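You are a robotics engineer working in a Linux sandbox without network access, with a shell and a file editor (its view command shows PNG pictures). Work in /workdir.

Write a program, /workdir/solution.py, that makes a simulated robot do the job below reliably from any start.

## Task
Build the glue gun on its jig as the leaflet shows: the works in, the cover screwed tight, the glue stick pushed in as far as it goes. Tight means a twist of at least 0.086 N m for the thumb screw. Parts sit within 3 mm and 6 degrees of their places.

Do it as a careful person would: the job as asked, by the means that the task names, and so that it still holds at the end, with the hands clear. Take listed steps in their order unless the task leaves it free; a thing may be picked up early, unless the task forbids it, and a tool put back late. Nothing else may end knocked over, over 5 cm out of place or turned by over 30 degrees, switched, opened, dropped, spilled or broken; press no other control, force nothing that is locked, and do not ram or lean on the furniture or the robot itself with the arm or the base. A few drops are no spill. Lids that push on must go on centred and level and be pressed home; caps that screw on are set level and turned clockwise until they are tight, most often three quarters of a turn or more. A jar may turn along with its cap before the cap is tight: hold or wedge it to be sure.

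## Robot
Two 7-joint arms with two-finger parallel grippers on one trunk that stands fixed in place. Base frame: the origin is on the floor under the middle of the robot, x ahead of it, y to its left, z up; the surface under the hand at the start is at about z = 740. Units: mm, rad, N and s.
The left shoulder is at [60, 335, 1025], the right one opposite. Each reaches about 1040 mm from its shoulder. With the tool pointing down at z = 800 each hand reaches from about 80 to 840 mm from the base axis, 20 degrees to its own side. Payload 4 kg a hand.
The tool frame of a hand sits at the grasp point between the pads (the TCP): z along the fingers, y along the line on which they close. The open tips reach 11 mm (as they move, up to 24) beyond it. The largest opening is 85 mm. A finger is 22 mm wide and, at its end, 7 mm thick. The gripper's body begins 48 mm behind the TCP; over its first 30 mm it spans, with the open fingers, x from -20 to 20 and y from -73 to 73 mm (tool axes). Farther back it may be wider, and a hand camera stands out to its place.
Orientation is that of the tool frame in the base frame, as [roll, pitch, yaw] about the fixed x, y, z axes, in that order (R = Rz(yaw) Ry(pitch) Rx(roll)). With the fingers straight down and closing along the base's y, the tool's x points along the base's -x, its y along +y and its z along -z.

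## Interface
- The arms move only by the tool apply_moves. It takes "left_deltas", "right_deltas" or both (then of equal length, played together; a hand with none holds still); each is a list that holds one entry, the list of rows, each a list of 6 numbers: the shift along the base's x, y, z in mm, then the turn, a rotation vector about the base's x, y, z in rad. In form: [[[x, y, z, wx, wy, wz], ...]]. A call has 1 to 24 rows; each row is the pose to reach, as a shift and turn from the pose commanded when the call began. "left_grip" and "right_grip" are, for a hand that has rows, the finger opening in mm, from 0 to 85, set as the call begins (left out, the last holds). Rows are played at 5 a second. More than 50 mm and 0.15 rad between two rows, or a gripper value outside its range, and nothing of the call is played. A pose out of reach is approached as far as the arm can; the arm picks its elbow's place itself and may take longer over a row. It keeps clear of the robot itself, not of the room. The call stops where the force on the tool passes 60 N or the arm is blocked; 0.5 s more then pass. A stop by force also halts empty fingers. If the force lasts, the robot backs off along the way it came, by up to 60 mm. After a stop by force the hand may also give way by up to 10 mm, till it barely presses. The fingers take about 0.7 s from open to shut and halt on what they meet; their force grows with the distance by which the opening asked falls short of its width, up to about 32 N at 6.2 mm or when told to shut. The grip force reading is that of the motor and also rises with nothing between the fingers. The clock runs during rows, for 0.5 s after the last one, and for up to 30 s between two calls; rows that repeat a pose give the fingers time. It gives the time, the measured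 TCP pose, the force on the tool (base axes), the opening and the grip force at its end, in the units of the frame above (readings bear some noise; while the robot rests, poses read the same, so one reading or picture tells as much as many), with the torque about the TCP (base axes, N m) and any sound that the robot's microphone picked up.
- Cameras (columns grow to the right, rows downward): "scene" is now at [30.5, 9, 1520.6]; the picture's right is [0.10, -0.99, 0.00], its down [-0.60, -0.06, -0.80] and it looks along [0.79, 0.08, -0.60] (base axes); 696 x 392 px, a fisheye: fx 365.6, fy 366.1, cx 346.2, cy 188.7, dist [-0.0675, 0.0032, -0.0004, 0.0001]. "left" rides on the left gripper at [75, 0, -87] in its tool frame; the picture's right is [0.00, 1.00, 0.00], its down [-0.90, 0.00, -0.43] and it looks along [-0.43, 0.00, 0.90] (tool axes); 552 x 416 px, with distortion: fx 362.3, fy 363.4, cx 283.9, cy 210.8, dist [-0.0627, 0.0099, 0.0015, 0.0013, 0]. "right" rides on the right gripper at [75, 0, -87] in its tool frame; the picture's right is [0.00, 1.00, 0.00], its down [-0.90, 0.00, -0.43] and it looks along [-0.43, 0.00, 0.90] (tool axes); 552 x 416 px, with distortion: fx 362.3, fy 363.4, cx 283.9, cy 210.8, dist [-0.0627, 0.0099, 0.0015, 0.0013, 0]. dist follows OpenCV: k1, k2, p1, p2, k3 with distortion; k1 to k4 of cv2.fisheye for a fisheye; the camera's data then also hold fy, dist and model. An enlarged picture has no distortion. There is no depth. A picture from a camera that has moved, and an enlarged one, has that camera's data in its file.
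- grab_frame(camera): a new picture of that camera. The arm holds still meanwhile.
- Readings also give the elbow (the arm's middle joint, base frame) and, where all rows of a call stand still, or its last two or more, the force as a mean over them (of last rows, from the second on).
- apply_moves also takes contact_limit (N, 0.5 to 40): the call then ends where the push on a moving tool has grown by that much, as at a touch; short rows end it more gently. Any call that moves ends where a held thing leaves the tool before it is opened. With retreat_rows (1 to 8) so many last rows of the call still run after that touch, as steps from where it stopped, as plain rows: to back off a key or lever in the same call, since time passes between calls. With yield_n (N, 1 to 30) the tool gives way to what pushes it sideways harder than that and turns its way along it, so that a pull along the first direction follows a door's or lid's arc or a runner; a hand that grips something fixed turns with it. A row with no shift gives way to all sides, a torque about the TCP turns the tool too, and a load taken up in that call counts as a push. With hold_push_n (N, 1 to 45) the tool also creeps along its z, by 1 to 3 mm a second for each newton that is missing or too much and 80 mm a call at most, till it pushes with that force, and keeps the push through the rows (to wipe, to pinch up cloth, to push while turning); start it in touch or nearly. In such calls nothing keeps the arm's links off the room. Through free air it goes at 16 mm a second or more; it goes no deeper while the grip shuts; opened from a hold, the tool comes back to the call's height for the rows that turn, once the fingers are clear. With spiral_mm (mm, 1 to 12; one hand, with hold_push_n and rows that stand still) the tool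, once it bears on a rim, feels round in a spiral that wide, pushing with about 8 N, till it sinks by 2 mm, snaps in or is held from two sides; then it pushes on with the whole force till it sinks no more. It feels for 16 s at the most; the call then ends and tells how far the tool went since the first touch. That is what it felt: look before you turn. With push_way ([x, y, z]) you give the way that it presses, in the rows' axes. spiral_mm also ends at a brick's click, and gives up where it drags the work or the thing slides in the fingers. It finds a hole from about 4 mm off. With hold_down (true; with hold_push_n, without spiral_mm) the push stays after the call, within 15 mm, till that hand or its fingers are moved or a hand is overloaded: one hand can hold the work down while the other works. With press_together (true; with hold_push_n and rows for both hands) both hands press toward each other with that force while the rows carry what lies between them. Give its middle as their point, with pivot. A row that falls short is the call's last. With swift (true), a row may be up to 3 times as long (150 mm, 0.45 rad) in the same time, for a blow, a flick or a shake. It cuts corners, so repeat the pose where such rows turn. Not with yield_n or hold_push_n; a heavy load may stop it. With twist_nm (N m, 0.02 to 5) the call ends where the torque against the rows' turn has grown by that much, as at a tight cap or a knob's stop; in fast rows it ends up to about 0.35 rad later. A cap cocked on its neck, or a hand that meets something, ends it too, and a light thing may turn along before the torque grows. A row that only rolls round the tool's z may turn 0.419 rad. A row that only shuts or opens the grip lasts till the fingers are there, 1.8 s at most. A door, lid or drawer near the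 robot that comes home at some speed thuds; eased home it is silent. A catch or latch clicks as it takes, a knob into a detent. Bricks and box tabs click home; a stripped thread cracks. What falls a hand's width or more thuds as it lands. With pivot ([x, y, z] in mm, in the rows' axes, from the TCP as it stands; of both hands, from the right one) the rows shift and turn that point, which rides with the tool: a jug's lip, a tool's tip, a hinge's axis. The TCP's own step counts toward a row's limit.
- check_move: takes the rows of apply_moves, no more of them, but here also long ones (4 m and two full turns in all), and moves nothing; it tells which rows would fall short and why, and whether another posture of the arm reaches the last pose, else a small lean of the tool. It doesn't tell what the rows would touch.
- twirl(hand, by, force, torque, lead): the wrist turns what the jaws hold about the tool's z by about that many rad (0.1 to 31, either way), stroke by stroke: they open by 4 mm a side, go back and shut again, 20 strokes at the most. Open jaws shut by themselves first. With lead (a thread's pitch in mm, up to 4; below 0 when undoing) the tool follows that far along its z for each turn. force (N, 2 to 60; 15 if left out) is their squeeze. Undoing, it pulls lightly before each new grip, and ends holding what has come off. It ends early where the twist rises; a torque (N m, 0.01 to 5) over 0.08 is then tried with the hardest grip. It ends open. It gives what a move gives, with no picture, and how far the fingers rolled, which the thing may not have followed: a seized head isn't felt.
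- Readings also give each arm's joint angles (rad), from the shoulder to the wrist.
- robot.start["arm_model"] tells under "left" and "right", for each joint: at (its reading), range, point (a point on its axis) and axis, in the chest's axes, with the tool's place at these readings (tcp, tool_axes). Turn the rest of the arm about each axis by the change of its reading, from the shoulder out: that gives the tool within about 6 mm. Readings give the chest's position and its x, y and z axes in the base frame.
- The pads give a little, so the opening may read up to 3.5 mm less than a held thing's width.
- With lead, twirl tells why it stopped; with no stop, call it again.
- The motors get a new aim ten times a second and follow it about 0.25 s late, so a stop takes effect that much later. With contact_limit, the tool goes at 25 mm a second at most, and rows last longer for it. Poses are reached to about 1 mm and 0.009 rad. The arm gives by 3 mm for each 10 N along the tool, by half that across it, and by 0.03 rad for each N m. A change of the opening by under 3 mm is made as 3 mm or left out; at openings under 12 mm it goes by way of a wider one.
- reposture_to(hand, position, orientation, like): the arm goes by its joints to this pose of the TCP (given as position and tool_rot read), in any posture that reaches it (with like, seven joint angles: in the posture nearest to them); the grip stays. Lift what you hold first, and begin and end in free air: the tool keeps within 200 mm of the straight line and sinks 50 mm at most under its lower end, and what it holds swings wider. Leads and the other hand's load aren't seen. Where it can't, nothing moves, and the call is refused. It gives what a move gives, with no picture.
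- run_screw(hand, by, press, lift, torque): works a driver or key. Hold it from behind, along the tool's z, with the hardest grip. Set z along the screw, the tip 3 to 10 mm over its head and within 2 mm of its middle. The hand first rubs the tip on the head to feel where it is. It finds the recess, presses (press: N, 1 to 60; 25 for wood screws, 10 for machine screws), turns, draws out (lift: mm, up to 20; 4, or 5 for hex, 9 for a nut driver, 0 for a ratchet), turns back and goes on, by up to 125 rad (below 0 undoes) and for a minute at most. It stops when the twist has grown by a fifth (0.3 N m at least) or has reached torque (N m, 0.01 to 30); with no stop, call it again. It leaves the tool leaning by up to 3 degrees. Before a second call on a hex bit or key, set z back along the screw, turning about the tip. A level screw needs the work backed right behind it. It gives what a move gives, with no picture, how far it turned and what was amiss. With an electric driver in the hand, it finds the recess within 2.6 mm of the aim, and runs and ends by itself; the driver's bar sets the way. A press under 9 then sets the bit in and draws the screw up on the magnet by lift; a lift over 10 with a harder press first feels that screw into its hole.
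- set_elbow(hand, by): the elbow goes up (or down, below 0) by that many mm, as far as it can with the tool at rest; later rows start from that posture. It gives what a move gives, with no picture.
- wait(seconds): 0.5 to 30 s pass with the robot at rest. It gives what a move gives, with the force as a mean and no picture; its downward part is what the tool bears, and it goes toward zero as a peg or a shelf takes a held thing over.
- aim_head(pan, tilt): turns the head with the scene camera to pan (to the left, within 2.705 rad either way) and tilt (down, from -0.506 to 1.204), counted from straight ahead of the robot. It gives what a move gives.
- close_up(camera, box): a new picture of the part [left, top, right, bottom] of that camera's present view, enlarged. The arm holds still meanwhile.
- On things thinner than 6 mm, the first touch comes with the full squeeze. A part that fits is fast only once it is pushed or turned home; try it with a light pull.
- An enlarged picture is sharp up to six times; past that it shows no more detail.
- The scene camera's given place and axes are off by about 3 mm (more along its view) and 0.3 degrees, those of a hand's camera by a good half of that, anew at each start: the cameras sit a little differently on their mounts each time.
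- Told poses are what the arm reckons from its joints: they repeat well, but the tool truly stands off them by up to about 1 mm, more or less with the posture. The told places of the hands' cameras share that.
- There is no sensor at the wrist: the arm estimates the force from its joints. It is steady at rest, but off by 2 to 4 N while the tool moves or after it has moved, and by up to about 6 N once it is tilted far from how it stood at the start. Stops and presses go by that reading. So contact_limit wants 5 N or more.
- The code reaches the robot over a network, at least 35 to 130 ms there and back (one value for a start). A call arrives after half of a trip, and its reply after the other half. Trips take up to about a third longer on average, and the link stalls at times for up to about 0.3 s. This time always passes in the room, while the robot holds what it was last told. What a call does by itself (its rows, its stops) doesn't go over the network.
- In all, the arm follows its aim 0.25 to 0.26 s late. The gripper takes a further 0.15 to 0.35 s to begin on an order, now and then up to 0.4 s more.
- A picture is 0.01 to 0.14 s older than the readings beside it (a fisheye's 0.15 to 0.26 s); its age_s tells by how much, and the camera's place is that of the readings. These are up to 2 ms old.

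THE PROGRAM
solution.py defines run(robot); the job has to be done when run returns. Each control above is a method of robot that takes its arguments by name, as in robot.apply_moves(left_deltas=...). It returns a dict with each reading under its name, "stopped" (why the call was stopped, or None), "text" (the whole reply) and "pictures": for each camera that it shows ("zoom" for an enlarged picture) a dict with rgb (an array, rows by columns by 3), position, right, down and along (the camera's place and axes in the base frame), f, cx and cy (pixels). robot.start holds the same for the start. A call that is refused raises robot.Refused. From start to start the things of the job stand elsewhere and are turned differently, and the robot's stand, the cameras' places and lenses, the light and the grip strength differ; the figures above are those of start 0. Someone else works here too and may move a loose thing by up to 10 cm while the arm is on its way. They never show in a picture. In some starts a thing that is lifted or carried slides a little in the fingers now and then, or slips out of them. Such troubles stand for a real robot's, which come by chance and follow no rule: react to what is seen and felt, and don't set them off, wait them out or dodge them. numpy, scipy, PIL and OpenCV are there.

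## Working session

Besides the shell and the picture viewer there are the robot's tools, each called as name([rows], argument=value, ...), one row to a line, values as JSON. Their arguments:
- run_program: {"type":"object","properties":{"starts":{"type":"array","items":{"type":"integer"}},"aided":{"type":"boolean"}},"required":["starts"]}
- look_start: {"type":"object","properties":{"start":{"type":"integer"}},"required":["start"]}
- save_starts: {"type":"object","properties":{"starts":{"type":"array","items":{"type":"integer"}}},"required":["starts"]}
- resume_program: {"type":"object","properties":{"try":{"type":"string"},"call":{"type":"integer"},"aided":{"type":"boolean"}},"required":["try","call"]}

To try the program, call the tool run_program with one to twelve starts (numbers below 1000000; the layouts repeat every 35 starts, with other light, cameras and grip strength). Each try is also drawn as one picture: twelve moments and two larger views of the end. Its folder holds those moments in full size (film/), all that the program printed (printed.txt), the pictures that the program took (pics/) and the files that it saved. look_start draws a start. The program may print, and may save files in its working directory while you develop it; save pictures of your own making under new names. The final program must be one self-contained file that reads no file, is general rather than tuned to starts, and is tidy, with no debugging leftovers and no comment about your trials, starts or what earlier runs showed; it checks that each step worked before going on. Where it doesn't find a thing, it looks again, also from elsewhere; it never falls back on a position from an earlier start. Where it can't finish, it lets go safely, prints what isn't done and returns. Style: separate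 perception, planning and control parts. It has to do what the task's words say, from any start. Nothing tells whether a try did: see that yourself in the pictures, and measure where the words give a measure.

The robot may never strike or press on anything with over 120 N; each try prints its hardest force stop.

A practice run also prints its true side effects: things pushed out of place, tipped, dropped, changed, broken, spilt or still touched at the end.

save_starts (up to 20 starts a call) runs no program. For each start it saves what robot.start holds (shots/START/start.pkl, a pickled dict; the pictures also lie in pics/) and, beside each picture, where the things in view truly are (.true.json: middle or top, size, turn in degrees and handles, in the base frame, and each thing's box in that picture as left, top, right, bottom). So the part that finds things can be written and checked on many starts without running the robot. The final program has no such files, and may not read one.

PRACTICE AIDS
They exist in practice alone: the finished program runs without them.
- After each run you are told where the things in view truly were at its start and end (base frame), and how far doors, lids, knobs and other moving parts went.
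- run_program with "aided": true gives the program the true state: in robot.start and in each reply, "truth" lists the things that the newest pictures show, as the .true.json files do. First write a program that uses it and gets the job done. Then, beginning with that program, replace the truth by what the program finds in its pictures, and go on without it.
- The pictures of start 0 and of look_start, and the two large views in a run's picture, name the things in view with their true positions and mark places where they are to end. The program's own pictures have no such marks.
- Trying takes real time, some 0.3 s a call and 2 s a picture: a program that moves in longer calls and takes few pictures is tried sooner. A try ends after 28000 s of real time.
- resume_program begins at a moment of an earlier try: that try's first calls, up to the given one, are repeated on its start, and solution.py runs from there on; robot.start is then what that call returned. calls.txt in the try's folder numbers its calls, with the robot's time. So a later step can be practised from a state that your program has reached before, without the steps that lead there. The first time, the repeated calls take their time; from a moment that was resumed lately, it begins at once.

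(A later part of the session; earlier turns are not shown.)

run_program(starts=[35,36,38,39,40,41,42,43,46,48,50,56])

```text
start 35: the program ran to its end; ended at 1946 s after 889 calls; force stops 0; side effects: none; picture: runs/045_start35/film.png
truly, at the start (base frame, mm): heater middle [777.0, 152.0, 758.0], turned 60.0 degrees; red stick sleeve middle [744.0, 289.0, 758.0], turned 174.0 degrees; white feed carriage middle [750.0, 231.0, 758.0], turned 49.0 degrees; black stick guide middle [696.0, 171.0, 758.0], turned 14.0 degrees; glue gun trigger middle [534.0, 193.0, 748.0], turned -168.0 degrees; power switch middle [616.0, 318.0, 746.0], turned -149.0 degrees; pilot light module middle [779.0, 288.0, 761.0], turned 73.0 degrees; battery cell middle [515.0, 66.0, 749.0], turned 125.0 degrees; charging module middle [573.0, 304.0, 745.0], turned 164.0 degrees; glue gun cover middle [666.0, -278.0, 755.0], turned -90.0 degrees; long glue stick middle [799.0, -275.0, 763.0], turned -90.0 degrees; thumb screw middle [588.0, -171.0, 749.0], turned 166.0 degrees; thumb screw middle [593.0, -245.0, 761.0], turned -90.0 degrees; thumb screw middle [547.0, -279.0, 748.0], turned -144.0 degrees; left gun parts board middle [678.0, 210.0, 748.0], turned -90.0 degrees; glue gun jig middle [678.0, -20.0, 750.0], turned -90.0 degrees
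truly, at the end (base frame, mm): heater middle [739.0, 51.0, 767.0], turned -89.0 degrees; red stick sleeve middle [740.0, 1.0, 767.0], turned 91.0 degrees; white feed carriage middle [740.0, -30.0, 767.0], turned 91.0 degrees; black stick guide middle [740.0, -80.0, 767.0], turned 90.0 degrees; glue gun trigger middle [687.0, -28.0, 765.0], turned -89.0 degrees; power switch middle [717.0, -73.0, 771.0], turned 91.0 degrees; pilot light module middle [720.0, -50.0, 770.0], turned 91.0 degrees; battery cell middle [667.0, -77.0, 766.0], turned 101.0 degrees; charging module middle [620.0, -86.0, 766.0], turned 101.0 degrees; glue gun cover middle [673.0, -26.0, 774.0], turned -89.0 degrees; thumb screw middle [754.0, -54.0, 779.0], turned -77.0 degrees; thumb screw middle [718.0, 0.0, 779.0], turned 158.0 degrees; denim shorts middle [647.0, 564.0, 773.0], its own corners (two of the hem, then the upper outer ends) [[637.0, 519.0, 741.0], [767.0, 527.0, 741.0], [765.0, 632.0, 746.0], [617.0, 657.0, 742.0]], the middle of its top edge [723.0, 584.0, 741.0], 18% lying open; right gun parts board middle [688.0, -275.0, 752.0], turned -90.0 degrees
t 1945 calls 889 real 3717 cpu 385 MB 346

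start 36: the program ran to its end; ended at 1601 s after 704 calls; force stops 0; side effects: none; picture: runs/045_start36/film.png
truly, at the start (base frame, mm): heater middle [703.0, 132.0, 758.0], turned -90.0 degrees; red stick sleeve middle [619.0, 225.0, 758.0], turned -90.0 degrees; white feed carriage middle [650.0, 155.0, 758.0], turned -90.0 degrees; black stick guide middle [590.0, 59.0, 749.0], turned -15.0 degrees; glue gun trigger middle [476.0, 159.0, 748.0], turned -162.0 degrees; power switch middle [577.0, 207.0, 762.0], turned 122.0 degrees; pilot light module middle [723.0, 200.0, 761.0], turned -95.0 degrees; battery cell middle [526.0, 63.0, 749.0], turned -90.0 degrees; charging module middle [548.0, 210.0, 757.0], turned -90.0 degrees; glue gun cover middle [616.0, -328.0, 755.0], turned -90.0 degrees; long glue stick middle [749.0, -325.0, 763.0], turned -90.0 degrees; thumb screw middle [644.0, -196.0, 748.0], turned 22.0 degrees; thumb screw middle [543.0, -295.0, 761.0], turned -90.0 degrees; thumb screw middle [473.0, -325.0, 748.0], turned 25.0 degrees; right gun parts board middle [638.0, -325.0, 752.0], turned -90.0 degrees; glue gun housing middle [623.0, -77.0, 765.0], turned -90.0 degrees
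truly, at the end (base frame, mm): heater middle [690.0, 1.0, 767.0], turned -89.0 degrees; red stick sleeve middle [690.0, -49.0, 767.0], turned 90.0 degrees; white feed carriage middle [690.0, -80.0, 767.0], turned -89.0 degrees; black stick guide middle [690.0, -130.0, 767.0], turned 90.0 degrees; glue gun trigger middle [637.0, -78.0, 765.0], turned -89.0 degrees; power switch middle [667.0, -123.0, 771.0], turned -89.0 degrees; pilot light module middle [670.0, -100.0, 770.0], turned -179.0 degrees; battery cell middle [617.0, -127.0, 766.0], turned -79.0 degrees; charging module middle [570.0, -136.0, 766.0], turned 101.0 degrees; glue gun cover middle [624.0, -76.0, 774.0], turned -89.0 degrees; long glue stick middle [690.0, -109.0, 767.0], turned -91.0 degrees; thumb screw middle [704.0, -104.0, 779.0], turned -77.0 degrees; thumb screw middle [668.0, -50.0, 779.0], turned 87.0 degrees; denim shorts middle [597.0, 514.0, 773.0], its own corners (two of the hem, then the upper outer ends) [[587.0, 468.0, 741.0], [717.0, 477.0, 741.0], [715.0, 582.0, 746.0], [567.0, 607.0, 742.0]], the middle of its top edge [673.0, 534.0, 741.0], 18% lying open; right gun parts board middle [638.0, -325.0, 752.0], turned -90.0 degrees; left gun parts board middle [628.0, 160.0, 748.0], turned -90.0 degrees
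t 1600 calls 704 real 3402 cpu 405 MB 367

start 38: the program ran to its end; ended at 1619 s after 707 calls; force stops 0; side effects: none; picture: runs/045_start38/film.png
truly, at the start (base frame, mm): heater middle [720.0, 127.0, 758.0], turned -123.0 degrees; red stick sleeve middle [563.0, 197.0, 758.0], turned 15.0 degrees; white feed carriage middle [621.0, 149.0, 758.0], turned 59.0 degrees; black stick guide middle [650.0, 105.0, 758.0], turned -90.0 degrees; glue gun trigger middle [576.0, 110.0, 756.0], turned -90.0 degrees; power switch middle [665.0, 269.0, 746.0], turned 14.0 degrees; pilot light module middle [722.0, 193.0, 761.0], turned 16.0 degrees; battery cell middle [469.0, 137.0, 749.0], turned -92.0 degrees; charging module middle [524.0, 198.0, 757.0], turned -57.0 degrees; glue gun cover middle [616.0, -328.0, 755.0], turned -90.0 degrees; long glue stick middle [749.0, -325.0, 763.0], turned -90.0 degrees; thumb screw middle [543.0, -250.0, 761.0], turned -90.0 degrees; thumb screw middle [543.0, -295.0, 761.0], turned -90.0 degrees; thumb screw middle [479.0, -366.0, 748.0], turned 142.0 degrees; right gun parts board middle [638.0, -325.0, 752.0], turned -90.0 degrees; glue gun housing middle [623.0, -77.0, 765.0], turned -90.0 degrees
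truly, at the end (base frame, mm): heater middle [690.0, 1.0, 767.0], turned -89.0 degrees; red stick sleeve middle [690.0, -49.0, 767.0], turned 91.0 degrees; white feed carriage middle [691.0, -81.0, 767.0], turned 91.0 degrees; black stick guide middle [690.0, -130.0, 767.0], turned -90.0 degrees; glue gun trigger middle [638.0, -79.0, 765.0], turned -88.0 degrees; power switch middle [667.0, -124.0, 771.0], turned -89.0 degrees; pilot light module middle [670.0, -100.0, 770.0], turned 1.0 degrees; battery cell middle [617.0, -127.0, 766.0], turned -79.0 degrees; charging module middle [569.0, -136.0, 766.0], turned 101.0 degrees; glue gun cover middle [624.0, -77.0, 774.0], turned -90.0 degrees; long glue stick middle [690.0, -109.0, 767.0], turned 89.0 degrees; thumb screw middle [704.0, -104.0, 779.0], turned 57.0 degrees; thumb screw middle [668.0, -50.0, 779.0], turned 85.0 degrees; denim shorts middle [597.0, 514.0, 773.0], its own corners (two of the hem, then the upper outer ends) [[587.0, 468.0, 741.0], [717.0, 477.0, 741.0], [715.0, 582.0, 746.0], [567.0, 607.0, 742.0]], the middle of its top edge [673.0, 534.0, 741.0], 18% lying open; right gun parts board middle [638.0, -325.0, 752.0], turned -90.0 degrees; left gun parts board middle [628.0, 160.0, 748.0], turned -90.0 degrees
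t 1619 calls 707 real 3286 cpu 375 MB 367

start 39: the program ran to its end; ended at 2007 s after 855 calls; force stops 0; side effects: none; picture: runs/045_start39/film.png
truly, at the start (base frame, mm): heater middle [732.0, 203.0, 758.0], turned 75.0 degrees; red stick sleeve middle [682.0, 319.0, 749.0], turned -167.0 degrees; white feed carriage middle [681.0, 205.0, 758.0], turned 145.0 degrees; black stick guide middle [650.0, 155.0, 758.0], turned -90.0 degrees; glue gun trigger middle [474.0, 100.0, 748.0], turned -74.0 degrees; power switch middle [530.0, 247.0, 762.0], turned -146.0 degrees; pilot light module middle [700.0, 260.0, 761.0], turned -90.0 degrees; battery cell middle [499.0, 178.0, 754.0], turned 101.0 degrees; charging module middle [540.0, 312.0, 745.0], turned -168.0 degrees; glue gun cover middle [622.0, -284.0, 755.0], turned -87.0 degrees; long glue stick middle [756.0, -274.0, 763.0], turned -87.0 degrees; thumb screw middle [546.0, -209.0, 761.0], turned -87.0 degrees; thumb screw middle [534.0, -171.0, 748.0], turned 13.0 degrees; thumb screw middle [489.0, -370.0, 748.0], turned 173.0 degrees; left gun parts board middle [628.0, 210.0, 748.0], turned -90.0 degrees; glue gun housing middle [623.0, -27.0, 765.0], turned -90.0 degrees
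truly, at the end (base frame, mm): heater middle [690.0, 51.0, 767.0], turned -89.0 degrees; red stick sleeve middle [690.0, 1.0, 767.0], turned 91.0 degrees; white feed carriage middle [690.0, -30.0, 767.0], turned 90.0 degrees; black stick guide middle [691.0, -80.0, 767.0], turned -89.0 degrees; glue gun trigger middle [638.0, -29.0, 765.0], turned -89.0 degrees; power switch middle [667.0, -74.0, 771.0], turned 91.0 degrees; pilot light module middle [670.0, -50.0, 770.0], turned -88.0 degrees; battery cell middle [617.0, -77.0, 766.0], turned 101.0 degrees; charging module middle [569.0, -86.0, 766.0], turned -79.0 degrees; glue gun cover middle [624.0, -27.0, 774.0], turned -89.0 degrees; thumb screw middle [704.0, -54.0, 779.0], turned -124.0 degrees; thumb screw middle [668.0, -1.0, 779.0], turned 94.0 degrees; denim shorts middle [597.0, 564.0, 773.0], its own corners (two of the hem, then the upper outer ends) [[587.0, 518.0, 741.0], [717.0, 527.0, 741.0], [715.0, 632.0, 746.0], [567.0, 657.0, 742.0]], the middle of its top edge [673.0, 584.0, 741.0], 18% lying open; right gun parts board middle [644.0, -279.0, 752.0], turned -87.0 degrees; left gun parts board middle [628.0, 210.0, 748.0], turned -90.0 degrees; yellow backdrop cloth middle [632.0, -657.0, 767.0], its own corners [[569.0, -553.0, 741.0], [634.0, -613.0, 741.0], [693.0, -711.0, 769.0], [672.0, -604.0, 757.0]], 18% lying open
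t 2006 calls 855 real 3984 cpu 503 MB 427

start 40: the program ran to its end; ended at 1924 s after 853 calls; force stops 0; side effects: none; picture: runs/045_start40/film.png
truly, at the start (base frame, mm): heater middle [733.0, 230.0, 758.0], turned -153.0 degrees; red stick sleeve middle [586.0, 317.0, 749.0], turned -172.0 degrees; white feed carriage middle [683.0, 164.0, 758.0], turned -176.0 degrees; black stick guide middle [637.0, 111.0, 751.0], turned 163.0 degrees; glue gun trigger middle [465.0, 168.0, 748.0], turned 152.0 degrees; power switch middle [766.0, 267.0, 746.0], turned 73.0 degrees; pilot light module middle [698.0, 286.0, 761.0], turned -27.0 degrees; battery cell middle [563.0, 107.0, 749.0], turned -94.0 degrees; charging module middle [533.0, 284.0, 757.0], turned -114.0 degrees; glue gun cover middle [616.0, -279.0, 755.0], turned -90.0 degrees; long glue stick middle [749.0, -275.0, 763.0], turned -90.0 degrees; thumb screw middle [561.0, -161.0, 748.0], turned -3.0 degrees; thumb screw middle [543.0, -245.0, 761.0], turned -90.0 degrees; thumb screw middle [482.0, -330.0, 748.0], turned 14.0 degrees; left gun parts board middle [628.0, 210.0, 748.0], turned -90.0 degrees; glue gun housing middle [623.0, -28.0, 765.0], turned -90.0 degrees
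truly, at the end (base frame, mm): heater middle [690.0, 51.0, 767.0], turned -89.0 degrees; red stick sleeve middle [690.0, 1.0, 767.0], turned 90.0 degrees; white feed carriage middle [690.0, -31.0, 767.0], turned 91.0 degrees; black stick guide middle [690.0, -80.0, 767.0], turned -90.0 degrees; glue gun trigger middle [637.0, -29.0, 765.0], turned -89.0 degrees; power switch middle [666.0, -74.0, 771.0], turned 91.0 degrees; pilot light module middle [670.0, -51.0, 770.0], turned -89.0 degrees; battery cell middle [617.0, -78.0, 766.0], turned -79.0 degrees; charging module middle [569.0, -87.0, 766.0], turned 101.0 degrees; glue gun cover middle [624.0, -27.0, 774.0], turned -90.0 degrees; thumb screw middle [704.0, -54.0, 779.0], turned 0.0 degrees; thumb screw middle [668.0, -1.0, 779.0], turned 91.0 degrees; denim shorts middle [597.0, 564.0, 773.0], its own corners (two of the hem, then the upper outer ends) [[587.0, 518.0, 741.0], [717.0, 527.0, 741.0], [715.0, 632.0, 746.0], [567.0, 657.0, 742.0]], the middle of its top edge [673.0, 584.0, 741.0], 18% lying open; right gun parts board middle [638.0, -275.0, 752.0], turned -90.0 degrees; left gun parts board middle [628.0, 210.0, 748.0], turned -90.0 degrees; yellow backdrop cloth middle [632.0, -658.0, 767.0], its own corners [[569.0, -553.0, 741.0], [634.0, -614.0, 741.0], [693.0, -711.0, 769.0], [671.0, -604.0, 757.0]], 18% lying open
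t 1923 calls 853 real 3947 cpu 536 MB 439

start 41: the program ran to its end; ended at 1657 s after 713 calls; force stops 0; side effects: none; picture: runs/045_start41/film.png
truly, at the start (base frame, mm): heater middle [753.0, 282.0, 758.0], turned -90.0 degrees; red stick sleeve middle [641.0, 361.0, 758.0], turned -4.0 degrees; white feed carriage middle [702.0, 325.0, 758.0], turned 71.0 degrees; black stick guide middle [711.0, 253.0, 758.0], turned -26.0 degrees; glue gun trigger middle [511.0, 240.0, 748.0], turned 92.0 degrees; power switch middle [747.0, 389.0, 762.0], turned 112.0 degrees; pilot light module middle [774.0, 371.0, 761.0], turned -89.0 degrees; battery cell middle [623.0, 311.0, 757.0], turned -90.0 degrees; charging module middle [671.0, 369.0, 757.0], turned -98.0 degrees; glue gun cover middle [666.0, -179.0, 755.0], turned -90.0 degrees; long glue stick middle [799.0, -175.0, 763.0], turned -90.0 degrees; thumb screw middle [741.0, -66.0, 748.0], turned -43.0 degrees; thumb screw middle [593.0, -145.0, 761.0], turned -90.0 degrees; thumb screw middle [504.0, -222.0, 748.0], turned -67.0 degrees; left gun parts board middle [678.0, 310.0, 748.0], turned -90.0 degrees; right gun parts board middle [688.0, -175.0, 752.0], turned -90.0 degrees
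truly, at the end (base frame, mm): heater middle [739.0, 150.0, 767.0], turned -89.0 degrees; red stick sleeve middle [740.0, 101.0, 767.0], turned -90.0 degrees; white feed carriage middle [740.0, 70.0, 767.0], turned -88.0 degrees; black stick guide middle [740.0, 20.0, 767.0], turned -90.0 degrees; glue gun trigger middle [687.0, 71.0, 765.0], turned -89.0 degrees; power switch middle [716.0, 26.0, 771.0], turned 90.0 degrees; pilot light module middle [719.0, 50.0, 770.0], turned -179.0 degrees; battery cell middle [667.0, 23.0, 766.0], turned 101.0 degrees; charging module middle [619.0, 14.0, 766.0], turned 101.0 degrees; glue gun cover middle [673.0, 74.0, 774.0], turned -89.0 degrees; long glue stick middle [740.0, 41.0, 767.0], turned -91.0 degrees; thumb screw middle [754.0, 46.0, 779.0], turned 78.0 degrees; thumb screw middle [718.0, 99.0, 779.0], turned -103.0 degrees; left gun parts board middle [678.0, 310.0, 748.0], turned -90.0 degrees; denim shorts middle [647.0, 664.0, 773.0], its own corners (two of the hem, then the upper outer ends) [[637.0, 618.0, 741.0], [767.0, 627.0, 741.0], [765.0, 732.0, 746.0], [617.0, 757.0, 742.0]], the middle of its top edge [723.0, 684.0, 741.0], 18% lying open
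t 1657 calls 713 real 3355 cpu 389 MB 364

start 42: the program ran to its end; ended at 1800 s after 786 calls; force stops 0; side effects: none; picture: runs/045_start42/film.png
truly, at the start (base frame, mm): heater middle [724.0, 211.0, 758.0], turned -12.0 degrees; red stick sleeve middle [581.0, 284.0, 758.0], turned -5.0 degrees; white feed carriage middle [634.0, 214.0, 758.0], turned 103.0 degrees; black stick guide middle [711.0, 165.0, 758.0], turned 177.0 degrees; glue gun trigger middle [553.0, 169.0, 756.0], turned 102.0 degrees; power switch middle [704.0, 260.0, 762.0], turned 74.0 degrees; pilot light module middle [617.0, 299.0, 745.0], turned -130.0 degrees; battery cell middle [485.0, 190.0, 749.0], turned -155.0 degrees; charging module middle [504.0, 253.0, 745.0], turned 60.0 degrees; glue gun cover middle [616.0, -279.0, 755.0], turned -90.0 degrees; long glue stick middle [749.0, -275.0, 763.0], turned -90.0 degrees; thumb screw middle [543.0, -200.0, 761.0], turned -90.0 degrees; thumb screw middle [628.0, -158.0, 748.0], turned -85.0 degrees; thumb screw middle [471.0, -287.0, 748.0], turned 34.0 degrees; left gun parts board middle [629.0, 205.0, 748.0], turned -90.0 degrees; glue gun housing middle [623.0, -28.0, 765.0], turned -90.0 degrees
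truly, at the end (base frame, mm): heater middle [690.0, 51.0, 767.0], turned -89.0 degrees; red stick sleeve middle [690.0, 1.0, 767.0], turned -89.0 degrees; white feed carriage middle [690.0, -30.0, 767.0], turned -89.0 degrees; black stick guide middle [690.0, -80.0, 767.0], turned -90.0 degrees; glue gun trigger middle [637.0, -28.0, 765.0], turned -90.0 degrees; power switch middle [666.0, -73.0, 771.0], turned 91.0 degrees; pilot light module middle [669.0, -50.0, 770.0], turned 0.0 degrees; battery cell middle [617.0, -77.0, 766.0], turned 101.0 degrees; charging module middle [569.0, -87.0, 766.0], turned -79.0 degrees; glue gun cover middle [624.0, -26.0, 774.0], turned -89.0 degrees; thumb screw middle [704.0, -54.0, 779.0], turned 77.0 degrees; thumb screw middle [668.0, -1.0, 779.0], turned 32.0 degrees; denim shorts middle [597.0, 564.0, 773.0], its own corners (two of the hem, then the upper outer ends) [[587.0, 518.0, 741.0], [717.0, 527.0, 741.0], [715.0, 632.0, 746.0], [567.0, 657.0, 742.0]], the middle of its top edge [673.0, 584.0, 741.0], 18% lying open; right gun parts board middle [638.0, -275.0, 752.0], turned -90.0 degrees; left gun parts board middle [629.0, 205.0, 748.0], turned -90.0 degrees; yellow backdrop cloth middle [632.0, -658.0, 767.0], its own corners [[569.0, -553.0, 741.0], [634.0, -614.0, 741.0], [693.0, -711.0, 769.0], [671.0, -604.0, 757.0]], 18% lying open
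t 1800 calls 786 real 3562 cpu 425 MB 368

start 43: the program ran to its end; ended at 1970 s after 813 calls; force stops 0; side effects: none; picture: runs/045_start43/film.png
truly, at the start (base frame, mm): heater middle [785.0, 241.0, 758.0], turned -132.0 degrees; red stick sleeve middle [640.0, 359.0, 749.0], turned -140.0 degrees; white feed carriage middle [729.0, 223.0, 758.0], turned 32.0 degrees; black stick guide middle [727.0, 164.0, 749.0], turned -18.0 degrees; glue gun trigger middle [563.0, 228.0, 754.0], turned -51.0 degrees; power switch middle [587.0, 307.0, 762.0], turned -180.0 degrees; pilot light module middle [715.0, 298.0, 761.0], turned 64.0 degrees; battery cell middle [536.0, 111.0, 749.0], turned 10.0 degrees; charging module middle [741.0, 354.0, 749.0], turned 0.0 degrees; glue gun cover middle [643.0, -229.0, 755.0], turned -102.0 degrees; long glue stick middle [773.0, -253.0, 763.0], turned -102.0 degrees; thumb screw middle [653.0, -105.0, 748.0], turned 78.0 degrees; thumb screw middle [711.0, -122.0, 748.0], turned 94.0 degrees; thumb screw middle [557.0, -336.0, 748.0], turned -62.0 degrees; right gun parts board middle [665.0, -230.0, 752.0], turned -102.0 degrees; glue gun housing middle [673.0, 23.0, 765.0], turned -90.0 degrees
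truly, at the end (base frame, mm): heater middle [740.0, 101.0, 767.0], turned -89.0 degrees; red stick sleeve middle [740.0, 51.0, 767.0], turned 91.0 degrees; white feed carriage middle [740.0, 20.0, 767.0], turned -89.0 degrees; black stick guide middle [740.0, -30.0, 767.0], turned -90.0 degrees; glue gun trigger middle [688.0, 21.0, 765.0], turned -87.0 degrees; power switch middle [717.0, -23.0, 771.0], turned 91.0 degrees; pilot light module middle [720.0, 0.0, 770.0], turned 1.0 degrees; battery cell middle [667.0, -27.0, 766.0], turned -79.0 degrees; charging module middle [620.0, -36.0, 766.0], turned -79.0 degrees; glue gun cover middle [674.0, 23.0, 774.0], turned -90.0 degrees; thumb screw middle [718.0, 50.0, 779.0], turned 25.0 degrees; thumb screw middle [754.0, -4.0, 779.0], turned -26.0 degrees; denim shorts middle [647.0, 614.0, 773.0], its own corners (two of the hem, then the upper outer ends) [[637.0, 569.0, 741.0], [767.0, 577.0, 741.0], [765.0, 682.0, 746.0], [617.0, 707.0, 742.0]], the middle of its top edge [723.0, 634.0, 741.0], 18% lying open; right gun parts board middle [665.0, -230.0, 752.0], turned -102.0 degrees
t 1969 calls 813 real 3987 cpu 470 MB 358

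start 46: the program ran to its end; ended at 1393 s after 653 calls; force stops 0; side effects: none; picture: runs/045_start46/film.png
truly, at the start (base frame, mm): heater middle [734.0, 235.0, 758.0], turned -116.0 degrees; red stick sleeve middle [730.0, 317.0, 758.0], turned -5.0 degrees; white feed carriage middle [652.0, 283.0, 758.0], turned 9.0 degrees; black stick guide middle [637.0, 191.0, 758.0], turned -135.0 degrees; glue gun trigger middle [469.0, 121.0, 748.0], turned -31.0 degrees; power switch middle [490.0, 294.0, 746.0], turned 91.0 degrees; pilot light module middle [591.0, 358.0, 745.0], turned -26.0 degrees; battery cell middle [573.0, 261.0, 757.0], turned -90.0 degrees; charging module middle [585.0, 310.0, 757.0], turned -152.0 degrees; glue gun cover middle [611.0, -229.0, 755.0], turned -87.0 degrees; long glue stick middle [743.0, -218.0, 763.0], turned -87.0 degrees; thumb screw middle [533.0, -155.0, 761.0], turned -87.0 degrees; thumb screw middle [649.0, -113.0, 748.0], turned -16.0 degrees; thumb screw middle [539.0, -245.0, 761.0], turned -87.0 degrees; left gun parts board middle [628.0, 260.0, 748.0], turned -90.0 degrees; right gun parts board middle [633.0, -224.0, 752.0], turned -87.0 degrees
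truly, at the end (base frame, mm): heater middle [689.0, 99.0, 767.0], turned -90.0 degrees; red stick sleeve middle [689.0, 51.0, 767.0], turned -90.0 degrees; white feed carriage middle [690.0, 19.0, 767.0], turned -90.0 degrees; black stick guide middle [690.0, -31.0, 767.0], turned -90.0 degrees; glue gun trigger middle [469.0, 121.0, 748.0], turned -31.0 degrees; power switch middle [490.0, 294.0, 746.0], turned 91.0 degrees; pilot light module middle [451.0, 1.0, 754.0], turned 135.0 degrees; battery cell middle [573.0, 261.0, 757.0], turned -90.0 degrees; charging module middle [585.0, 310.0, 757.0], turned -153.0 degrees; glue gun cover middle [611.0, -229.0, 755.0], turned -87.0 degrees; long glue stick middle [743.0, -218.0, 763.0], turned -87.0 degrees; thumb screw middle [649.0, -113.0, 748.0], turned -16.0 degrees; thumb screw middle [539.0, -245.0, 761.0], turned -87.0 degrees; denim shorts middle [597.0, 614.0, 773.0], its own corners (two of the hem, then the upper outer ends) [[587.0, 568.0, 741.0], [717.0, 577.0, 741.0], [715.0, 682.0, 746.0], [567.0, 707.0, 742.0]], the middle of its top edge [673.0, 634.0, 741.0], 18% lying open; right gun parts board middle [633.0, -224.0, 752.0], turned -87.0 degrees; left gun parts board middle [628.0, 260.0, 748.0], turned -90.0 degrees
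Stopped: row 1 steps farther than a row can; nothing moved. Not done: the pilot light, the switch, the trigger, the charging module, the cell, the cover, the screw 1, the screw 2, the screw 3, the glue stick, the last check of the trigger
t 1392 calls 653 real 3247 cpu 680 MB 551

start 48: the program ran to its end; ended at 1543 s after 679 calls; force stops 0; side effects: none; picture: runs/045_start48/film.png
truly, at the start (base frame, mm): heater middle [683.0, 193.0, 758.0], turned -95.0 degrees; red stick sleeve middle [710.0, 253.0, 758.0], turned 56.0 degrees; white feed carriage middle [633.0, 221.0, 758.0], turned -95.0 degrees; black stick guide middle [642.0, 120.0, 749.0], turned -169.0 degrees; glue gun trigger middle [555.0, 183.0, 756.0], turned -95.0 degrees; power switch middle [526.0, 279.0, 762.0], turned -19.0 degrees; pilot light module middle [676.0, 290.0, 761.0], turned 64.0 degrees; battery cell middle [491.0, 131.0, 749.0], turned -127.0 degrees; charging module middle [618.0, 261.0, 757.0], turned -87.0 degrees; glue gun cover middle [617.0, -281.0, 755.0], turned -88.0 degrees; long glue stick middle [750.0, -273.0, 763.0], turned -88.0 degrees; thumb screw middle [542.0, -205.0, 761.0], turned -88.0 degrees; thumb screw middle [615.0, -165.0, 748.0], turned -162.0 degrees; thumb screw middle [474.0, -315.0, 748.0], turned -58.0 degrees; left gun parts board middle [611.0, 228.0, 748.0], turned -95.0 degrees; right gun parts board middle [639.0, -276.0, 752.0], turned -88.0 degrees
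truly, at the end (base frame, mm): heater middle [690.0, 51.0, 767.0], turned -89.0 degrees; red stick sleeve middle [689.0, 1.0, 767.0], turned 90.0 degrees; white feed carriage middle [690.0, -31.0, 767.0], turned 91.0 degrees; black stick guide middle [690.0, -80.0, 767.0], turned -90.0 degrees; glue gun trigger middle [637.0, -28.0, 765.0], turned -91.0 degrees; power switch middle [666.0, -74.0, 771.0], turned 90.0 degrees; pilot light module middle [669.0, -50.0, 770.0], turned 1.0 degrees; battery cell middle [617.0, -77.0, 766.0], turned -79.0 degrees; charging module middle [569.0, -86.0, 766.0], turned 101.0 degrees; glue gun cover middle [622.0, -26.0, 774.0], turned -90.0 degrees; thumb screw middle [704.0, -54.0, 779.0], turned 81.0 degrees; thumb screw middle [668.0, -1.0, 779.0], turned 123.0 degrees; denim shorts middle [597.0, 564.0, 773.0], its own corners (two of the hem, then the upper outer ends) [[587.0, 518.0, 741.0], [717.0, 527.0, 741.0], [715.0, 632.0, 746.0], [567.0, 657.0, 742.0]], the middle of its top edge [673.0, 584.0, 741.0], 18% lying open; left gun parts board middle [611.0, 228.0, 748.0], turned -95.0 degrees; right gun parts board middle [639.0, -276.0, 752.0], turned -88.0 degrees; yellow backdrop cloth middle [632.0, -657.0, 767.0], its own corners [[569.0, -553.0, 741.0], [634.0, -613.0, 741.0], [693.0, -711.0, 769.0], [672.0, -604.0, 757.0]], 18% lying open
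t 1542 calls 679 real 3109 cpu 367 MB 369

start 50: the program ran to its end; ended at 1834 s after 809 calls; force stops 0; side effects: none; picture: runs/045_start50/film.png
truly, at the start (base frame, mm): heater middle [733.0, 188.0, 758.0], turned -138.0 degrees; red stick sleeve middle [629.0, 208.0, 758.0], turned -22.0 degrees; white feed carriage middle [721.0, 60.0, 748.0], turned 56.0 degrees; black stick guide middle [650.0, 105.0, 758.0], turned -90.0 degrees; glue gun trigger middle [515.0, 127.0, 754.0], turned -58.0 degrees; power switch middle [523.0, 228.0, 762.0], turned 101.0 degrees; pilot light module middle [574.0, 213.0, 761.0], turned -120.0 degrees; battery cell middle [466.0, 58.0, 749.0], turned -121.0 degrees; charging module middle [675.0, 257.0, 750.0], turned 101.0 degrees; glue gun cover middle [616.0, -328.0, 755.0], turned -90.0 degrees; long glue stick middle [749.0, -325.0, 763.0], turned -90.0 degrees; thumb screw middle [585.0, -214.0, 751.0], turned -95.0 degrees; thumb screw middle [704.0, -202.0, 751.0], turned 49.0 degrees; thumb screw middle [472.0, -341.0, 748.0], turned 83.0 degrees; right gun parts board middle [638.0, -325.0, 752.0], turned -90.0 degrees; left gun parts board middle [628.0, 160.0, 748.0], turned -90.0 degrees
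truly, at the end (base frame, mm): heater middle [690.0, 1.0, 767.0], turned -90.0 degrees; red stick sleeve middle [690.0, -49.0, 767.0], turned -88.0 degrees; white feed carriage middle [690.0, -81.0, 767.0], turned 89.0 degrees; black stick guide middle [690.0, -130.0, 767.0], turned -89.0 degrees; glue gun trigger middle [637.0, -79.0, 765.0], turned -88.0 degrees; power switch middle [666.0, -124.0, 771.0], turned -90.0 degrees; pilot light module middle [669.0, -101.0, 770.0], turned -179.0 degrees; battery cell middle [617.0, -127.0, 766.0], turned -79.0 degrees; charging module middle [569.0, -136.0, 766.0], turned -79.0 degrees; glue gun cover middle [623.0, -77.0, 774.0], turned -90.0 degrees; thumb screw middle [668.0, -51.0, 779.0], turned -74.0 degrees; thumb screw middle [704.0, -104.0, 779.0], turned 72.0 degrees; denim shorts middle [597.0, 514.0, 773.0], its own corners (two of the hem, then the upper outer ends) [[587.0, 468.0, 741.0], [717.0, 477.0, 741.0], [715.0, 582.0, 746.0], [567.0, 607.0, 742.0]], the middle of its top edge [673.0, 534.0, 741.0], 18% lying open; right gun parts board middle [638.0, -325.0, 752.0], turned -90.0 degrees; left gun parts board middle [628.0, 160.0, 748.0], turned -90.0 degrees
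t 1834 calls 809 real 3752 cpu 483 MB 431

start 56: the program ran to its end; ended at 1884 s after 818 calls; force stops 0; side effects: none; picture: runs/045_start56/film.png
truly, at the start (base frame, mm): heater middle [753.0, 232.0, 758.0], turned -90.0 degrees; red stick sleeve middle [669.0, 362.0, 749.0], turned 112.0 degrees; white feed carriage middle [682.0, 257.0, 758.0], turned 92.0 degrees; black stick guide middle [720.0, 227.0, 758.0], turned 97.0 degrees; glue gun trigger middle [613.0, 189.0, 756.0], turned 8.0 degrees; power switch middle [720.0, 367.0, 746.0], turned 35.0 degrees; pilot light module middle [643.0, 298.0, 761.0], turned -28.0 degrees; battery cell middle [476.0, 211.0, 749.0], turned -148.0 degrees; charging module middle [761.0, 306.0, 757.0], turned -107.0 degrees; glue gun cover middle [666.0, -228.0, 755.0], turned -90.0 degrees; long glue stick middle [799.0, -225.0, 763.0], turned -90.0 degrees; thumb screw middle [587.0, -107.0, 748.0], turned -78.0 degrees; thumb screw middle [593.0, -195.0, 761.0], turned -90.0 degrees; thumb screw middle [533.0, -247.0, 748.0], turned 43.0 degrees; left gun parts board middle [678.0, 260.0, 748.0], turned -90.0 degrees; right gun parts board middle [688.0, -225.0, 752.0], turned -90.0 degrees
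truly, at the end (base frame, mm): heater middle [739.0, 101.0, 767.0], turned -89.0 degrees; red stick sleeve middle [740.0, 51.0, 767.0], turned -90.0 degrees; white feed carriage middle [740.0, 20.0, 767.0], turned -89.0 degrees; black stick guide middle [740.0, -30.0, 767.0], turned 90.0 degrees; glue gun trigger middle [687.0, 22.0, 765.0], turned -89.0 degrees; power switch middle [716.0, -24.0, 771.0], turned -89.0 degrees; pilot light module middle [719.0, 0.0, 770.0], turned 91.0 degrees; battery cell middle [667.0, -27.0, 766.0], turned -79.0 degrees; charging module middle [619.0, -36.0, 766.0], turned -79.0 degrees; glue gun cover middle [672.0, 23.0, 774.0], turned -89.0 degrees; thumb screw middle [754.0, -4.0, 779.0], turned -67.0 degrees; thumb screw middle [718.0, 50.0, 779.0], turned 106.0 degrees; denim shorts middle [647.0, 614.0, 773.0], its own corners (two of the hem, then the upper outer ends) [[637.0, 569.0, 741.0], [767.0, 577.0, 741.0], [765.0, 682.0, 746.0], [617.0, 707.0, 742.0]], the middle of its top edge [723.0, 634.0, 741.0], 18% lying open
t 1884 calls 818 real 3861 cpu 478 MB 356
```

```bash
cd /workdir; for d in runs/045_*; do [ $d = runs/045_start46 ] && continue; echo "## $d"; grep -E "NOTFOUND|FAILED|LAY|SHORT|NONE|!|TROUBLE|SCOOP|MISSING" $d/log.txt | cut -c1-130; done; sed -n '/== the pilot/,$p' runs/045_start46/log.txt | grep -v "peck\|find_large" | cut -c1-180 | head -70
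```

```text
## runs/045_start35
## runs/045_start36
## runs/045_start38
## runs/045_start39
 279 c120    ! apply_moves stopped in row 14 (left hand): the held thing left the tool; the commanded pose is now the measured one
 279 c120   TRAVEL SHORT left [  25.3  104.8   23.2    4.5   -4.7 -107.5] goal [690.   30.1 823.9] [694.9 121.9  76.1  20.9] roll 
 279 c120  LAY DOWN 0.00
 289 c126   measure heater NOTFOUND (0.30 0.27 True) at [735.1 129.  753.1] moved [0. 0. 0.] up (-0.10 0.01 -1.00) (n7 n8)
 382 c166  plan heater NONE 0.9s
 382 c166  plan heater NONE 1.8s
 382 c166  SCOOP (left 70.00 11.71)
 402 c172  LAY DOWN 40.80
 437 c188    ! apply_moves stopped in row 6 (left hand): the held thing left the tool; the commanded pose is now the measured one 
 437 c188   TRAVEL SHORT left [-225.   -22.4   22.6    2.3    1.6  115.5] goal [690.   30.4 824.1] [694.8 -58.1  76.1  20.9] roll 
 437 c188  LAY DOWN 0.00
1104 c450    ! apply_moves stopped in row 3 (right hand): the held thing left the tool; the commanded pose is now the measured one
1104 c450  LAY DOWN 0.00
## runs/045_start40
 810 c351    ! apply_moves stopped in row 4 (right hand): the held thing left the tool; the commanded pose is now the measured one
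 810 c351   TRAVEL SHORT right [  -4.7 -107.2   15.3   -0.1    0.2   -0.1] goal [ 631.5 -145.   829.3] [558.2 -34.1  49.2  36. ] r
 810 c351  LAY DOWN 28.50
 819 c357   measure cover NOTFOUND (0.25 0.38 True) at [ 619.2 -205.5  755.7] moved [0. 0. 0.] up (0.00 -0.00 1.00) (n78 n79)
## runs/045_start41
 408 c179  PICK FAILED ((0.73 89.61) (0.80 0.17)) width 19.60 14.00
## runs/045_start42
 592 c260  PICK FAILED ((0.63 23.63) (0.71 1.91)) width 26.90 3.80
## runs/045_start43
 815 c325    ! apply_moves stopped in row 5 (right hand): the held thing left the tool; the commanded pose is now the measured one
 818 c327  PICK FAILED ((0.72 360.63) (1.03 0.23)) width 49.60 42.40
## runs/045_start48
## runs/045_start50
 643 c275  PICK FAILED ((0.26 -8.08) (0.71 1.42)) width 72.00 20.00
 649 c279   measure cell NOTFOUND (0.45 0.38 True) at [466.8  57.6 749. ] moved [0. 0. 0.] up (1.00 -0.00 0.00) (n51 n52)
## runs/045_start56
 138 c57   measure sleeve NOTFOUND (0.36 0.00 True) at [669.4 360.7 749. ] moved [0. 0. 0.] up (1.00 -0.00 -0.00) (n0 n1)
 435 c180    ! apply_moves stopped in row 9 (left hand): the held thing left the tool; the commanded pose is now the measured one 
 435 c180   TRAVEL SHORT left [-0.1 -1.   1.6  0.1  0.1 -0. ] goal [728.   19.2 826.7] [696.7  37.6  71.1  31.4] roll 14.73
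 435 c180  LAY DOWN 0.00
1298 c604 == the pilot light
1312 c609   measure pilot light ok (0.67 0.38 False) at [591.  357.  745.8] moved [2.9 2.1 0.3] up (1.00 0.00 0.00) (n72 n73)
1312 c609  plan pilot light (left 11 stage 19.43 39 50) 3.1s
1331 c615  pick ((0.81 45.07) (0.26 0.31)) width 10.90 
1339 c618   held ((0.73 16.44) (0.79 19.33)) [ 0.4 -0.1  0.1 -0.1  0.4 -0. ] n74
1342 c620   lower 0.28 xy [ 0.3  0.4 -0.3 -0.2  0. ] F [-1.1 -3.4  0.4]
1350 c624   TRAVEL SHORT left [ 6.7  3.7 17.7 -5.4  5.5  9.6] goal [441.2   2.8 825.6] [ 514.3 -128.8   53.1   31.1] roll -98.61
1352 c627   TRAVEL SHORT left [  4.3  16.   16.9  -7.4  -0.  -68.7] goal [447.9  -8.8 825.6] [526.7 -39.3  54.4  30.6] roll -88.01
1352 c628   measure pilot light ok (0.66 0.55 False) at [450.2   0.7 753.6] moved [-0.1  0.4 -0.1] up (0.00 -0.00 1.00) (n75 n76)
1352 c628  plan pilot light (left 11 final 2.25 0 0) 0.5s
1356 c630 TROUBLE .play([difference(T, before) for T in part], grip, **options)
  File "solution.py", line 1821, in play
    return self.read(self.robot.apply_moves(**options))
                     ~~~~~~~~~~~~~~~~~~~~~~^^^^^^^^^^^
  File "solution.py", line 2599, in g
    CLOCK[1] += 1; r = f(**k); CLOCK[0] = r.get("time", CLOCK[0])
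                       ~^^^^^
           ~~~~~~~~~~~~^^
Refused: row 1 steps farther than a row can; nothing moved

1365 c633   TRAVEL SHORT left [-27.2  56.8  18.4   0.1  -0.    4.5] goal [586.7   1.6 898.5] [ 647.1 -104.3   76.2   24.7] roll -77.41
1366 c636   TRAVEL SHORT left [-82.8  72.2  18.6  -0.2  -0.3 -83.9] goal [644.6 -13.9 898.5] [702.5 -21.2  86.9  24.1] roll -77.01
1366 c637   anchor housing (0.74 1867.02) [-0.6 -0.4 -0. ] rise -0.27 
1366 c637 == the pilot light
1372 c639   TRAVEL SHORT left [87.6 45.1 68.6 -0.5 -0.5 15.2] goal [441.1  -1.7 825.3] [517.  -98.6  53.4  31. ] roll -73.80
1374 c642   TRAVEL SHORT left [ 60.7  37.4  55.  -14.8  -6.  -57.2] goal [467.2   5.8 838. ] [610.9 -35.1  79.   23.2] roll -71.79
1376 c645 TROUBLE .play([difference(T, before) for T in part], grip, **options)
  File "solution.py", line 1821, in play
    return self.read(self.robot.apply_moves(**options))
                     ~~~~~~~~~~~~~~~~~~~~~~^^^^^^^^^^^
  File "solution.py", line 2599, in g
    CLOCK[1] += 1; r = f(**k); CLOCK[0] = r.get("time", CLOCK[0])
                       ~^^^^^
           ~~~~~~~~~~~~^^
Refused: row 1 steps farther than a row can; nothing moved

1384 c648   TRAVEL SHORT left [-25.4  55.7  18.3  -0.2  -0.1   5. ] goal [586.2   1.3 898.5] [ 646.8 -104.2   76.1   24.7] roll -77.01
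1386 c651   TRAVEL SHORT left [-80.   71.9  18.4  -0.6  -0.6 -83. ] goal [644.  -14.2 898.5] [702.2 -21.2  86.9  24.1] roll -75.00
1386 c652   anchor housing (0.72 1761.35) [-0.2 -0.1 -0. ] rise -0.17 
1392 c653 == end
```

```bash
cd /workdir && sed -n '1,/== the pilot/p' runs/045_start46/log.txt | grep -v "peck\|find_large\|lower\|anchor\|held\|feel" | cut -c1-165 | sed -n '5,200p' | head -100
```

```text
  59 c30   TRAVEL SHORT left [-62.   60.7  17.7  -0.4  -0.6 -79.6] goal [634.8  -3.3 880.9] [684.7 -19.5  81.3  24.5] roll -72.19
  65 c54 find_parts ((sleeve [726. 315. 758.] (101)) (heater [731. 234. 758.] (124 34 30)) (guide [635. 190. 758.] (98 17 14)) (carriage [649. 281. 758.] (74 19 18))
  65 c54 == the sleeve
 137 c58   measure sleeve ok (0.71 1.00 False) at [729.8 316.6 758.1] moved [3.6 1.6 0.1] up (-0.00 0.00 1.00) (n0 n1)
 137 c58  plan sleeve (left 18 final 0.89 0 0) 1.4s
 150 c63  pick ((0.83 53.54) (0.61 0.23)) width 17.90 
 154 c65   TRAVEL SHORT left [14.2 92.8 23.  -0.1  0.1 29.3] goal [687.8  49.6 822.3] [695.8  33.4  78.9  25.2] roll 71.39
 154 c65  LAY DOWN 17.90
 157 c67   TRAVEL SHORT left [69.  39.7 41.4 -0.1 -0.3  0.1] goal [450.2   0.1 805.4] [518.5  95.4  51.4  32. ] roll 109.09
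 165 c73   TRAVEL SHORT left [ 3.8 12.1  0.8 -0.6  0.2 62.9] goal [523.9  31.4 893.4] [579.7  -8.3  66.9  25.9] roll 75.97
 165 c74   measure sleeve NOTFOUND (0.26 0.00 True) at [519.2  39.6 821.4] moved [0. 0. 0.] up (-0.01 0.00 -1.00) (n2 n3)
 175 c107 find_parts ((sleeve [491. 115. 750.] (72)) (heater [731. 234. 758.] (124 35 29)) (guide [635. 190. 758.] (98 17 15)) (carriage [649. 281. 758.] (74 18 17))
 270 c111   measure sleeve ok (0.70 0.94 False) at [492.2 115.9 749.8] moved [ 1.2  0.5 -0.2] up (0.00 -0.00 1.00) (n4 n5)
 270 c111  plan sleeve (left 18 final 3.39 0 0) 0.5s
 281 c116  pick ((0.83 53.35) (0.38 0.19)) width 17.90 
 286 c118   TRAVEL SHORT left [-61.9  26.5  24.4  -0.8   0.2  46.1] goal [684.3  49.6 825.7] [ 693.2 -146.2   78.6   25.2] roll -74.83
 286 c118  LAY DOWN 17.90
 288 c120   TRAVEL SHORT left [92.4 42.3 40.5 -0.  -0.4  0.5] goal [447.7  -2.  809. ] [515.8 -67.6  50.8  31.7] roll -57.93
 293 c124   TRAVEL SHORT left [ 5.3  6.5 -5.7 -1.2 -0.5  2.1] goal [535.9  35.6 892.6] [587.  -84.8  67.6  25.8] roll -59.87
 295 c127   TRAVEL SHORT left [ -9.5  -2.4 -18.8 -15.1  -7.2 -67.6] goal [552.1  47.6 906.4] [672.1 -18.6  94.9  21.6] roll -55.92
 295 c128   measure sleeve ok (0.55 0.74 True) at [545.3  22.8 797.7] moved [  2.7 -19.5 -23. ] up (0.36 -0.27 0.89) (n6 n7)
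 295 c128  plan sleeve (left 18 final 4.21 21 19) 0.6s
 305 c130   TRAVEL SHORT left [  7.6  35.7  28.6  -6.8  22.1 -83.3] goal [536.6  10.5 859.2] [599.9  28.4  76.1  46.3] roll -53.80
 305 c130  PICK FAILED None width 24.90 17.90
 307 c132   TRAVEL SHORT left [ 6.  29.6 17.7 -0.8 -0.   9.5] goal [538.6  16.1 869.6] [592.7 -83.4  66.1  26.5] roll -53.80
 309 c135   TRAVEL SHORT left [ -7.7  19.1   3.9 -14.9  -7.5 -62.9] goal [554.5  27.6 883.4] [678.3 -17.6  94.1  22.1] roll -52.02
 309 c136   measure sleeve ok (0.56 0.77 True) at [553.7  26.  778.7] moved [  8.3   3.2 -19. ] up (1.00 -0.00 -0.00) (n8 n9)
 309 c136  plan sleeve (left 18 stage 14.33 44 45) 4.0s
 327 c139  PICK FAILED ((0.21 -10.86) (0.48 0.86)) width 24.90 17.90
 331 c141   TRAVEL SHORT left [ 1.5  3.7 -1.8 -5.5  5.3  5.6] goal [562.9  28.5 850.6] [601.7  63.8  65.4  26.9] roll 86.69
 336 c144   measure sleeve ok (0.74 0.99 True) at [557.2  28.5 760.7] moved [  3.5   2.5 -18. ] up (1.00 -0.00 -0.00) (n10 n11)
 336 c144  plan sleeve (right 18 stage 16.23 55 35) 3.8s
 361 c151  pick ((0.77 56.85) (0.47 0.12)) width 17.90 
 379 c161   measure sleeve ok (0.57 1.16 True) at [450.1   0.1 749.6] moved [-0.   0.4  0.3] up (0.00 -0.00 1.00) (n13 n14)
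 379 c161  plan sleeve (right 18 final 1.66 9 9) 0.9s
 396 c166  pick ((0.82 53.17) (0.43 0.11)) width 17.90 
 417 c177   measure sleeve ok (0.61 0.73 False) at [692.2  49.8 769.4] moved [ 1.7 -0.8  3.1] up (-0.00 1.00 -0.00) (n16 n17)
 417 c177   error sleeve ([0.7 1.8 2.5] [90.  -0.1 -0. ]) 
 417 c177  plan sleeve (right 18 final 13.79 49 40) 0.7s
 433 c182  pick ((0.61 31.03) (1.81 0.24)) width 17.90 
 476 c202   measure sleeve ok (0.73 0.99 True) at [689.6  49.5 768.2] moved [ 0.3 -0.8 -1.3] up (0.00 0.95 0.32) (n19 n20)
 476 c202   error sleeve ([ 0.4 -0.9  1.3] [-71.1   0.1   0.2]) 
 476 c202  plan sleeve (right 18 stage 18.72 13 4) 6.6s
 503 c207  pick ((0.75 45.99) (0.94 0.24)) width 17.90 
 519 c217   measure sleeve ok (0.53 1.19 True) at [449.7   0.4 749.3] moved [-0.1  0.3  0.5] up (-0.00 1.00 0.00) (n22 n23)
 519 c217  plan sleeve (left 18 final 9.37 54 35) 1.0s
 541 c223  pick ((0.84 54.51) (1.27 0.20)) width 17.90 
 558 c231   TRAVEL SHORT left [ -8.    8.7   6.5   7.8 -22.2 -39.3] goal [686.2  40.4 838.8] [700.9 -86.6  81.6  24.9] roll -85.49
 560 c234   measure sleeve ok (0.66 1.19 False) at [690.6  48.9 767.6] moved [-0.4  0.2  0.7] up (-0.00 0.00 1.00) (n25 n26)
 560 c234   error sleeve ([0.2 0.3 0.7] [-0.  -0.   0.3]) 
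 560 c234 == the heater
 570 c238   measure heater ok (0.75 0.75 False) at [734.5 234.7 758. ] moved [ 3.5  1.1 -0. ] up (0.00 -0.00 1.00) (n27 n28)
 570 c238  plan heater (left 20 final 2.03 0 0) 0.8s
 584 c243  pick ((0.71 83.06) (0.29 0.20)) width 19.90 
 586 c245   TRAVEL SHORT left [ 16.8  64.3  22.   -0.2  -0.1 -11.3] goal [690.3  81.6 824. ] [686.1 121.9  76.8  25.4] roll 118.89
 586 c245  LAY DOWN 19.90
 589 c247   TRAVEL SHORT left [96.1 50.6 40.1 -0.1 -0.1  4.9] goal [402.5 -15.1 807.1] [494.  137.1  49.   33.2] roll 151.72
 598 c253   measure heater NOTFOUND (0.30 0.14 True) at [504.8  51.2 820.1] moved [0. 0. 0.] up (0.00 -0.00 -1.00) (n29 n30)
 612 c287 find_parts ((heater [481.  72. 750.] (126 29 27)) (guide [635. 190. 758.] (99 19 14)) (carriage [649. 281. 758.] (75 20 18)) (pilot light [588. 355. 746.] 
 710 c291   TRAVEL SHORT left [ -4.9   0.6  13.5  -4.6  -0.8 -13.5] goal [500.3  80.2 833.9] [596.2 -43.   76.6  23.5] roll -29.28
 710 c292   measure heater ok (0.75 0.72 False) at [482.4  72.6 749.6] moved [ 1.   0.3 -0.4] up (-0.00 0.00 1.00) (n31 n32)
 710 c292  plan heater (left 20 final 2.23 0 0) 0.3s
 722 c297  pick ((0.79 93.78) (0.22 0.27)) width 19.90 
 725 c299   TRAVEL SHORT left [-67.6  -4.1  22.1  -0.3  -0.2 -16.6] goal [690.3  81.8 823.8] [686.  -58.1  76.8  25.4] roll -46.01
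 725 c299  LAY DOWN 19.90
 727 c301   TRAVEL SHORT left [136.1  60.   39.9   0.1  -0.    0.5] goal [405.2 -16.  807. ] [495.6 -33.4  49.   33.3] roll -30.31
 736 c307   measure heater NOTFOUND (0.35 0.31 True) at [546.  60. 820.] moved [0. 0. 0.] up (0.00 -0.00 -1.00) (n33 n34)
 751 c341 find_parts ((heater [544.  57. 762.] (105 28 27)) (guide [635. 190. 758.] (99 20 16)) (carriage [649. 281. 758.] (75 20 17)) (pilot light [588. 355. 746.] 
 827 c345   TRAVEL SHORT left [-17.7  -4.3  -5.2 -13.2  -4.9 -52. ] goal [563.   65.9 845.8] [659.2 -49.5  87.3  22.8] roll -70.70
 827 c346   measure heater ok (0.65 0.77 False) at [545.4  57.9 761.7] moved [ 1.7  0.6 -0.3] up (0.00 0.00 1.00) (n35 n36)
 827 c346  plan heater (left 20 final 4.06 20 20) 0.3s
 844 c352  pick ((0.68 77.06) (0.20 0.44)) width 19.90 
 865 c363   TRAVEL SHORT left [-0.6 -0.2 -0.1 -4.2 -0.3  3.4] goal [693.  107.4 839.1] [682.3 105.1  77.3  25.2] roll 123.47
 867 c366   TRAVEL SHORT left [-5.1 13.7 -0.  -3.4  2.4 82.9] goal [699.8  95.8 839.1] [692.4  14.7  79.5  25. ] roll 112.41
 867 c367   measure heater ok (0.73 0.94 False) at [690.6  98.5 766.6] moved [ 0.   0.2 -0.6] up (0.00 0.00 -1.00) (n38 n39)
 867 c367   error heater ([ 0.3 -0.4 -0.3] [-0.  -0.   0.1]) 
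 867 c367 == the guide
 877 c371   measure guide ok (0.79 0.84 False) at [637.  190.5 757.9] moved [ 2.4  0.6 -0.1] up (-0.00 0.00 1.00) (n40 n41)
 877 c371  plan guide (left 22 final 2.46 10 9) 2.5s
 890 c376  pick ((0.87 63.26) (0.13 0.21)) width 22.10 
 892 c378 TROUBLE .play([difference(T, before) for T in part], grip, **options)
  File "solution.py", line 1821, in play
    return self.read(self.robot.apply_moves(**options))
                     ~~~~~~~~~~~~~~~~~~~~~~^^^^^^^^^^^
  File "solution.py", line 2599, in g
    CLOCK[1] += 1; r = f(**k); CLOCK[0] = r.get("time", CLOCK[0])
                       ~^^^^^
           ~~~~~~~~~~~~^^
Refused: row 1 steps farther than a row can; nothing moved

 892 c378  LAY DOWN 22.10
 894 c380   TRAVEL SHORT left [132.6  96.1  40.4  -0.3  -0.1   0.2] goal [451.5  -2.6 808.8] [551.1 -11.5  61.   30. ] roll -10.20
 906 c385   TRAVEL SHORT left [-27.3  57.   18.7   0.1   0.4   4.8] goal [586.9   1.5 898.5] [ 647.3 -104.3   76.2   24.7] roll -77.58
 908 c388   TRAVEL SHORT left [-83.4  71.9  18.2  -0.2  -0.3 -83.7] goal [644.8 -14.  898.5] [702.7 -21.3  87.   24.1] roll -75.69
 908 c389 == the guide
 917 c393   TRAVEL SHORT left [ -6.9  -2.5  -6.6  -9.8  -4.1 -35.2] goal [593.3 103.6 906.6] [683.8 -26.4  97.2  21.8] roll -38.90
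```

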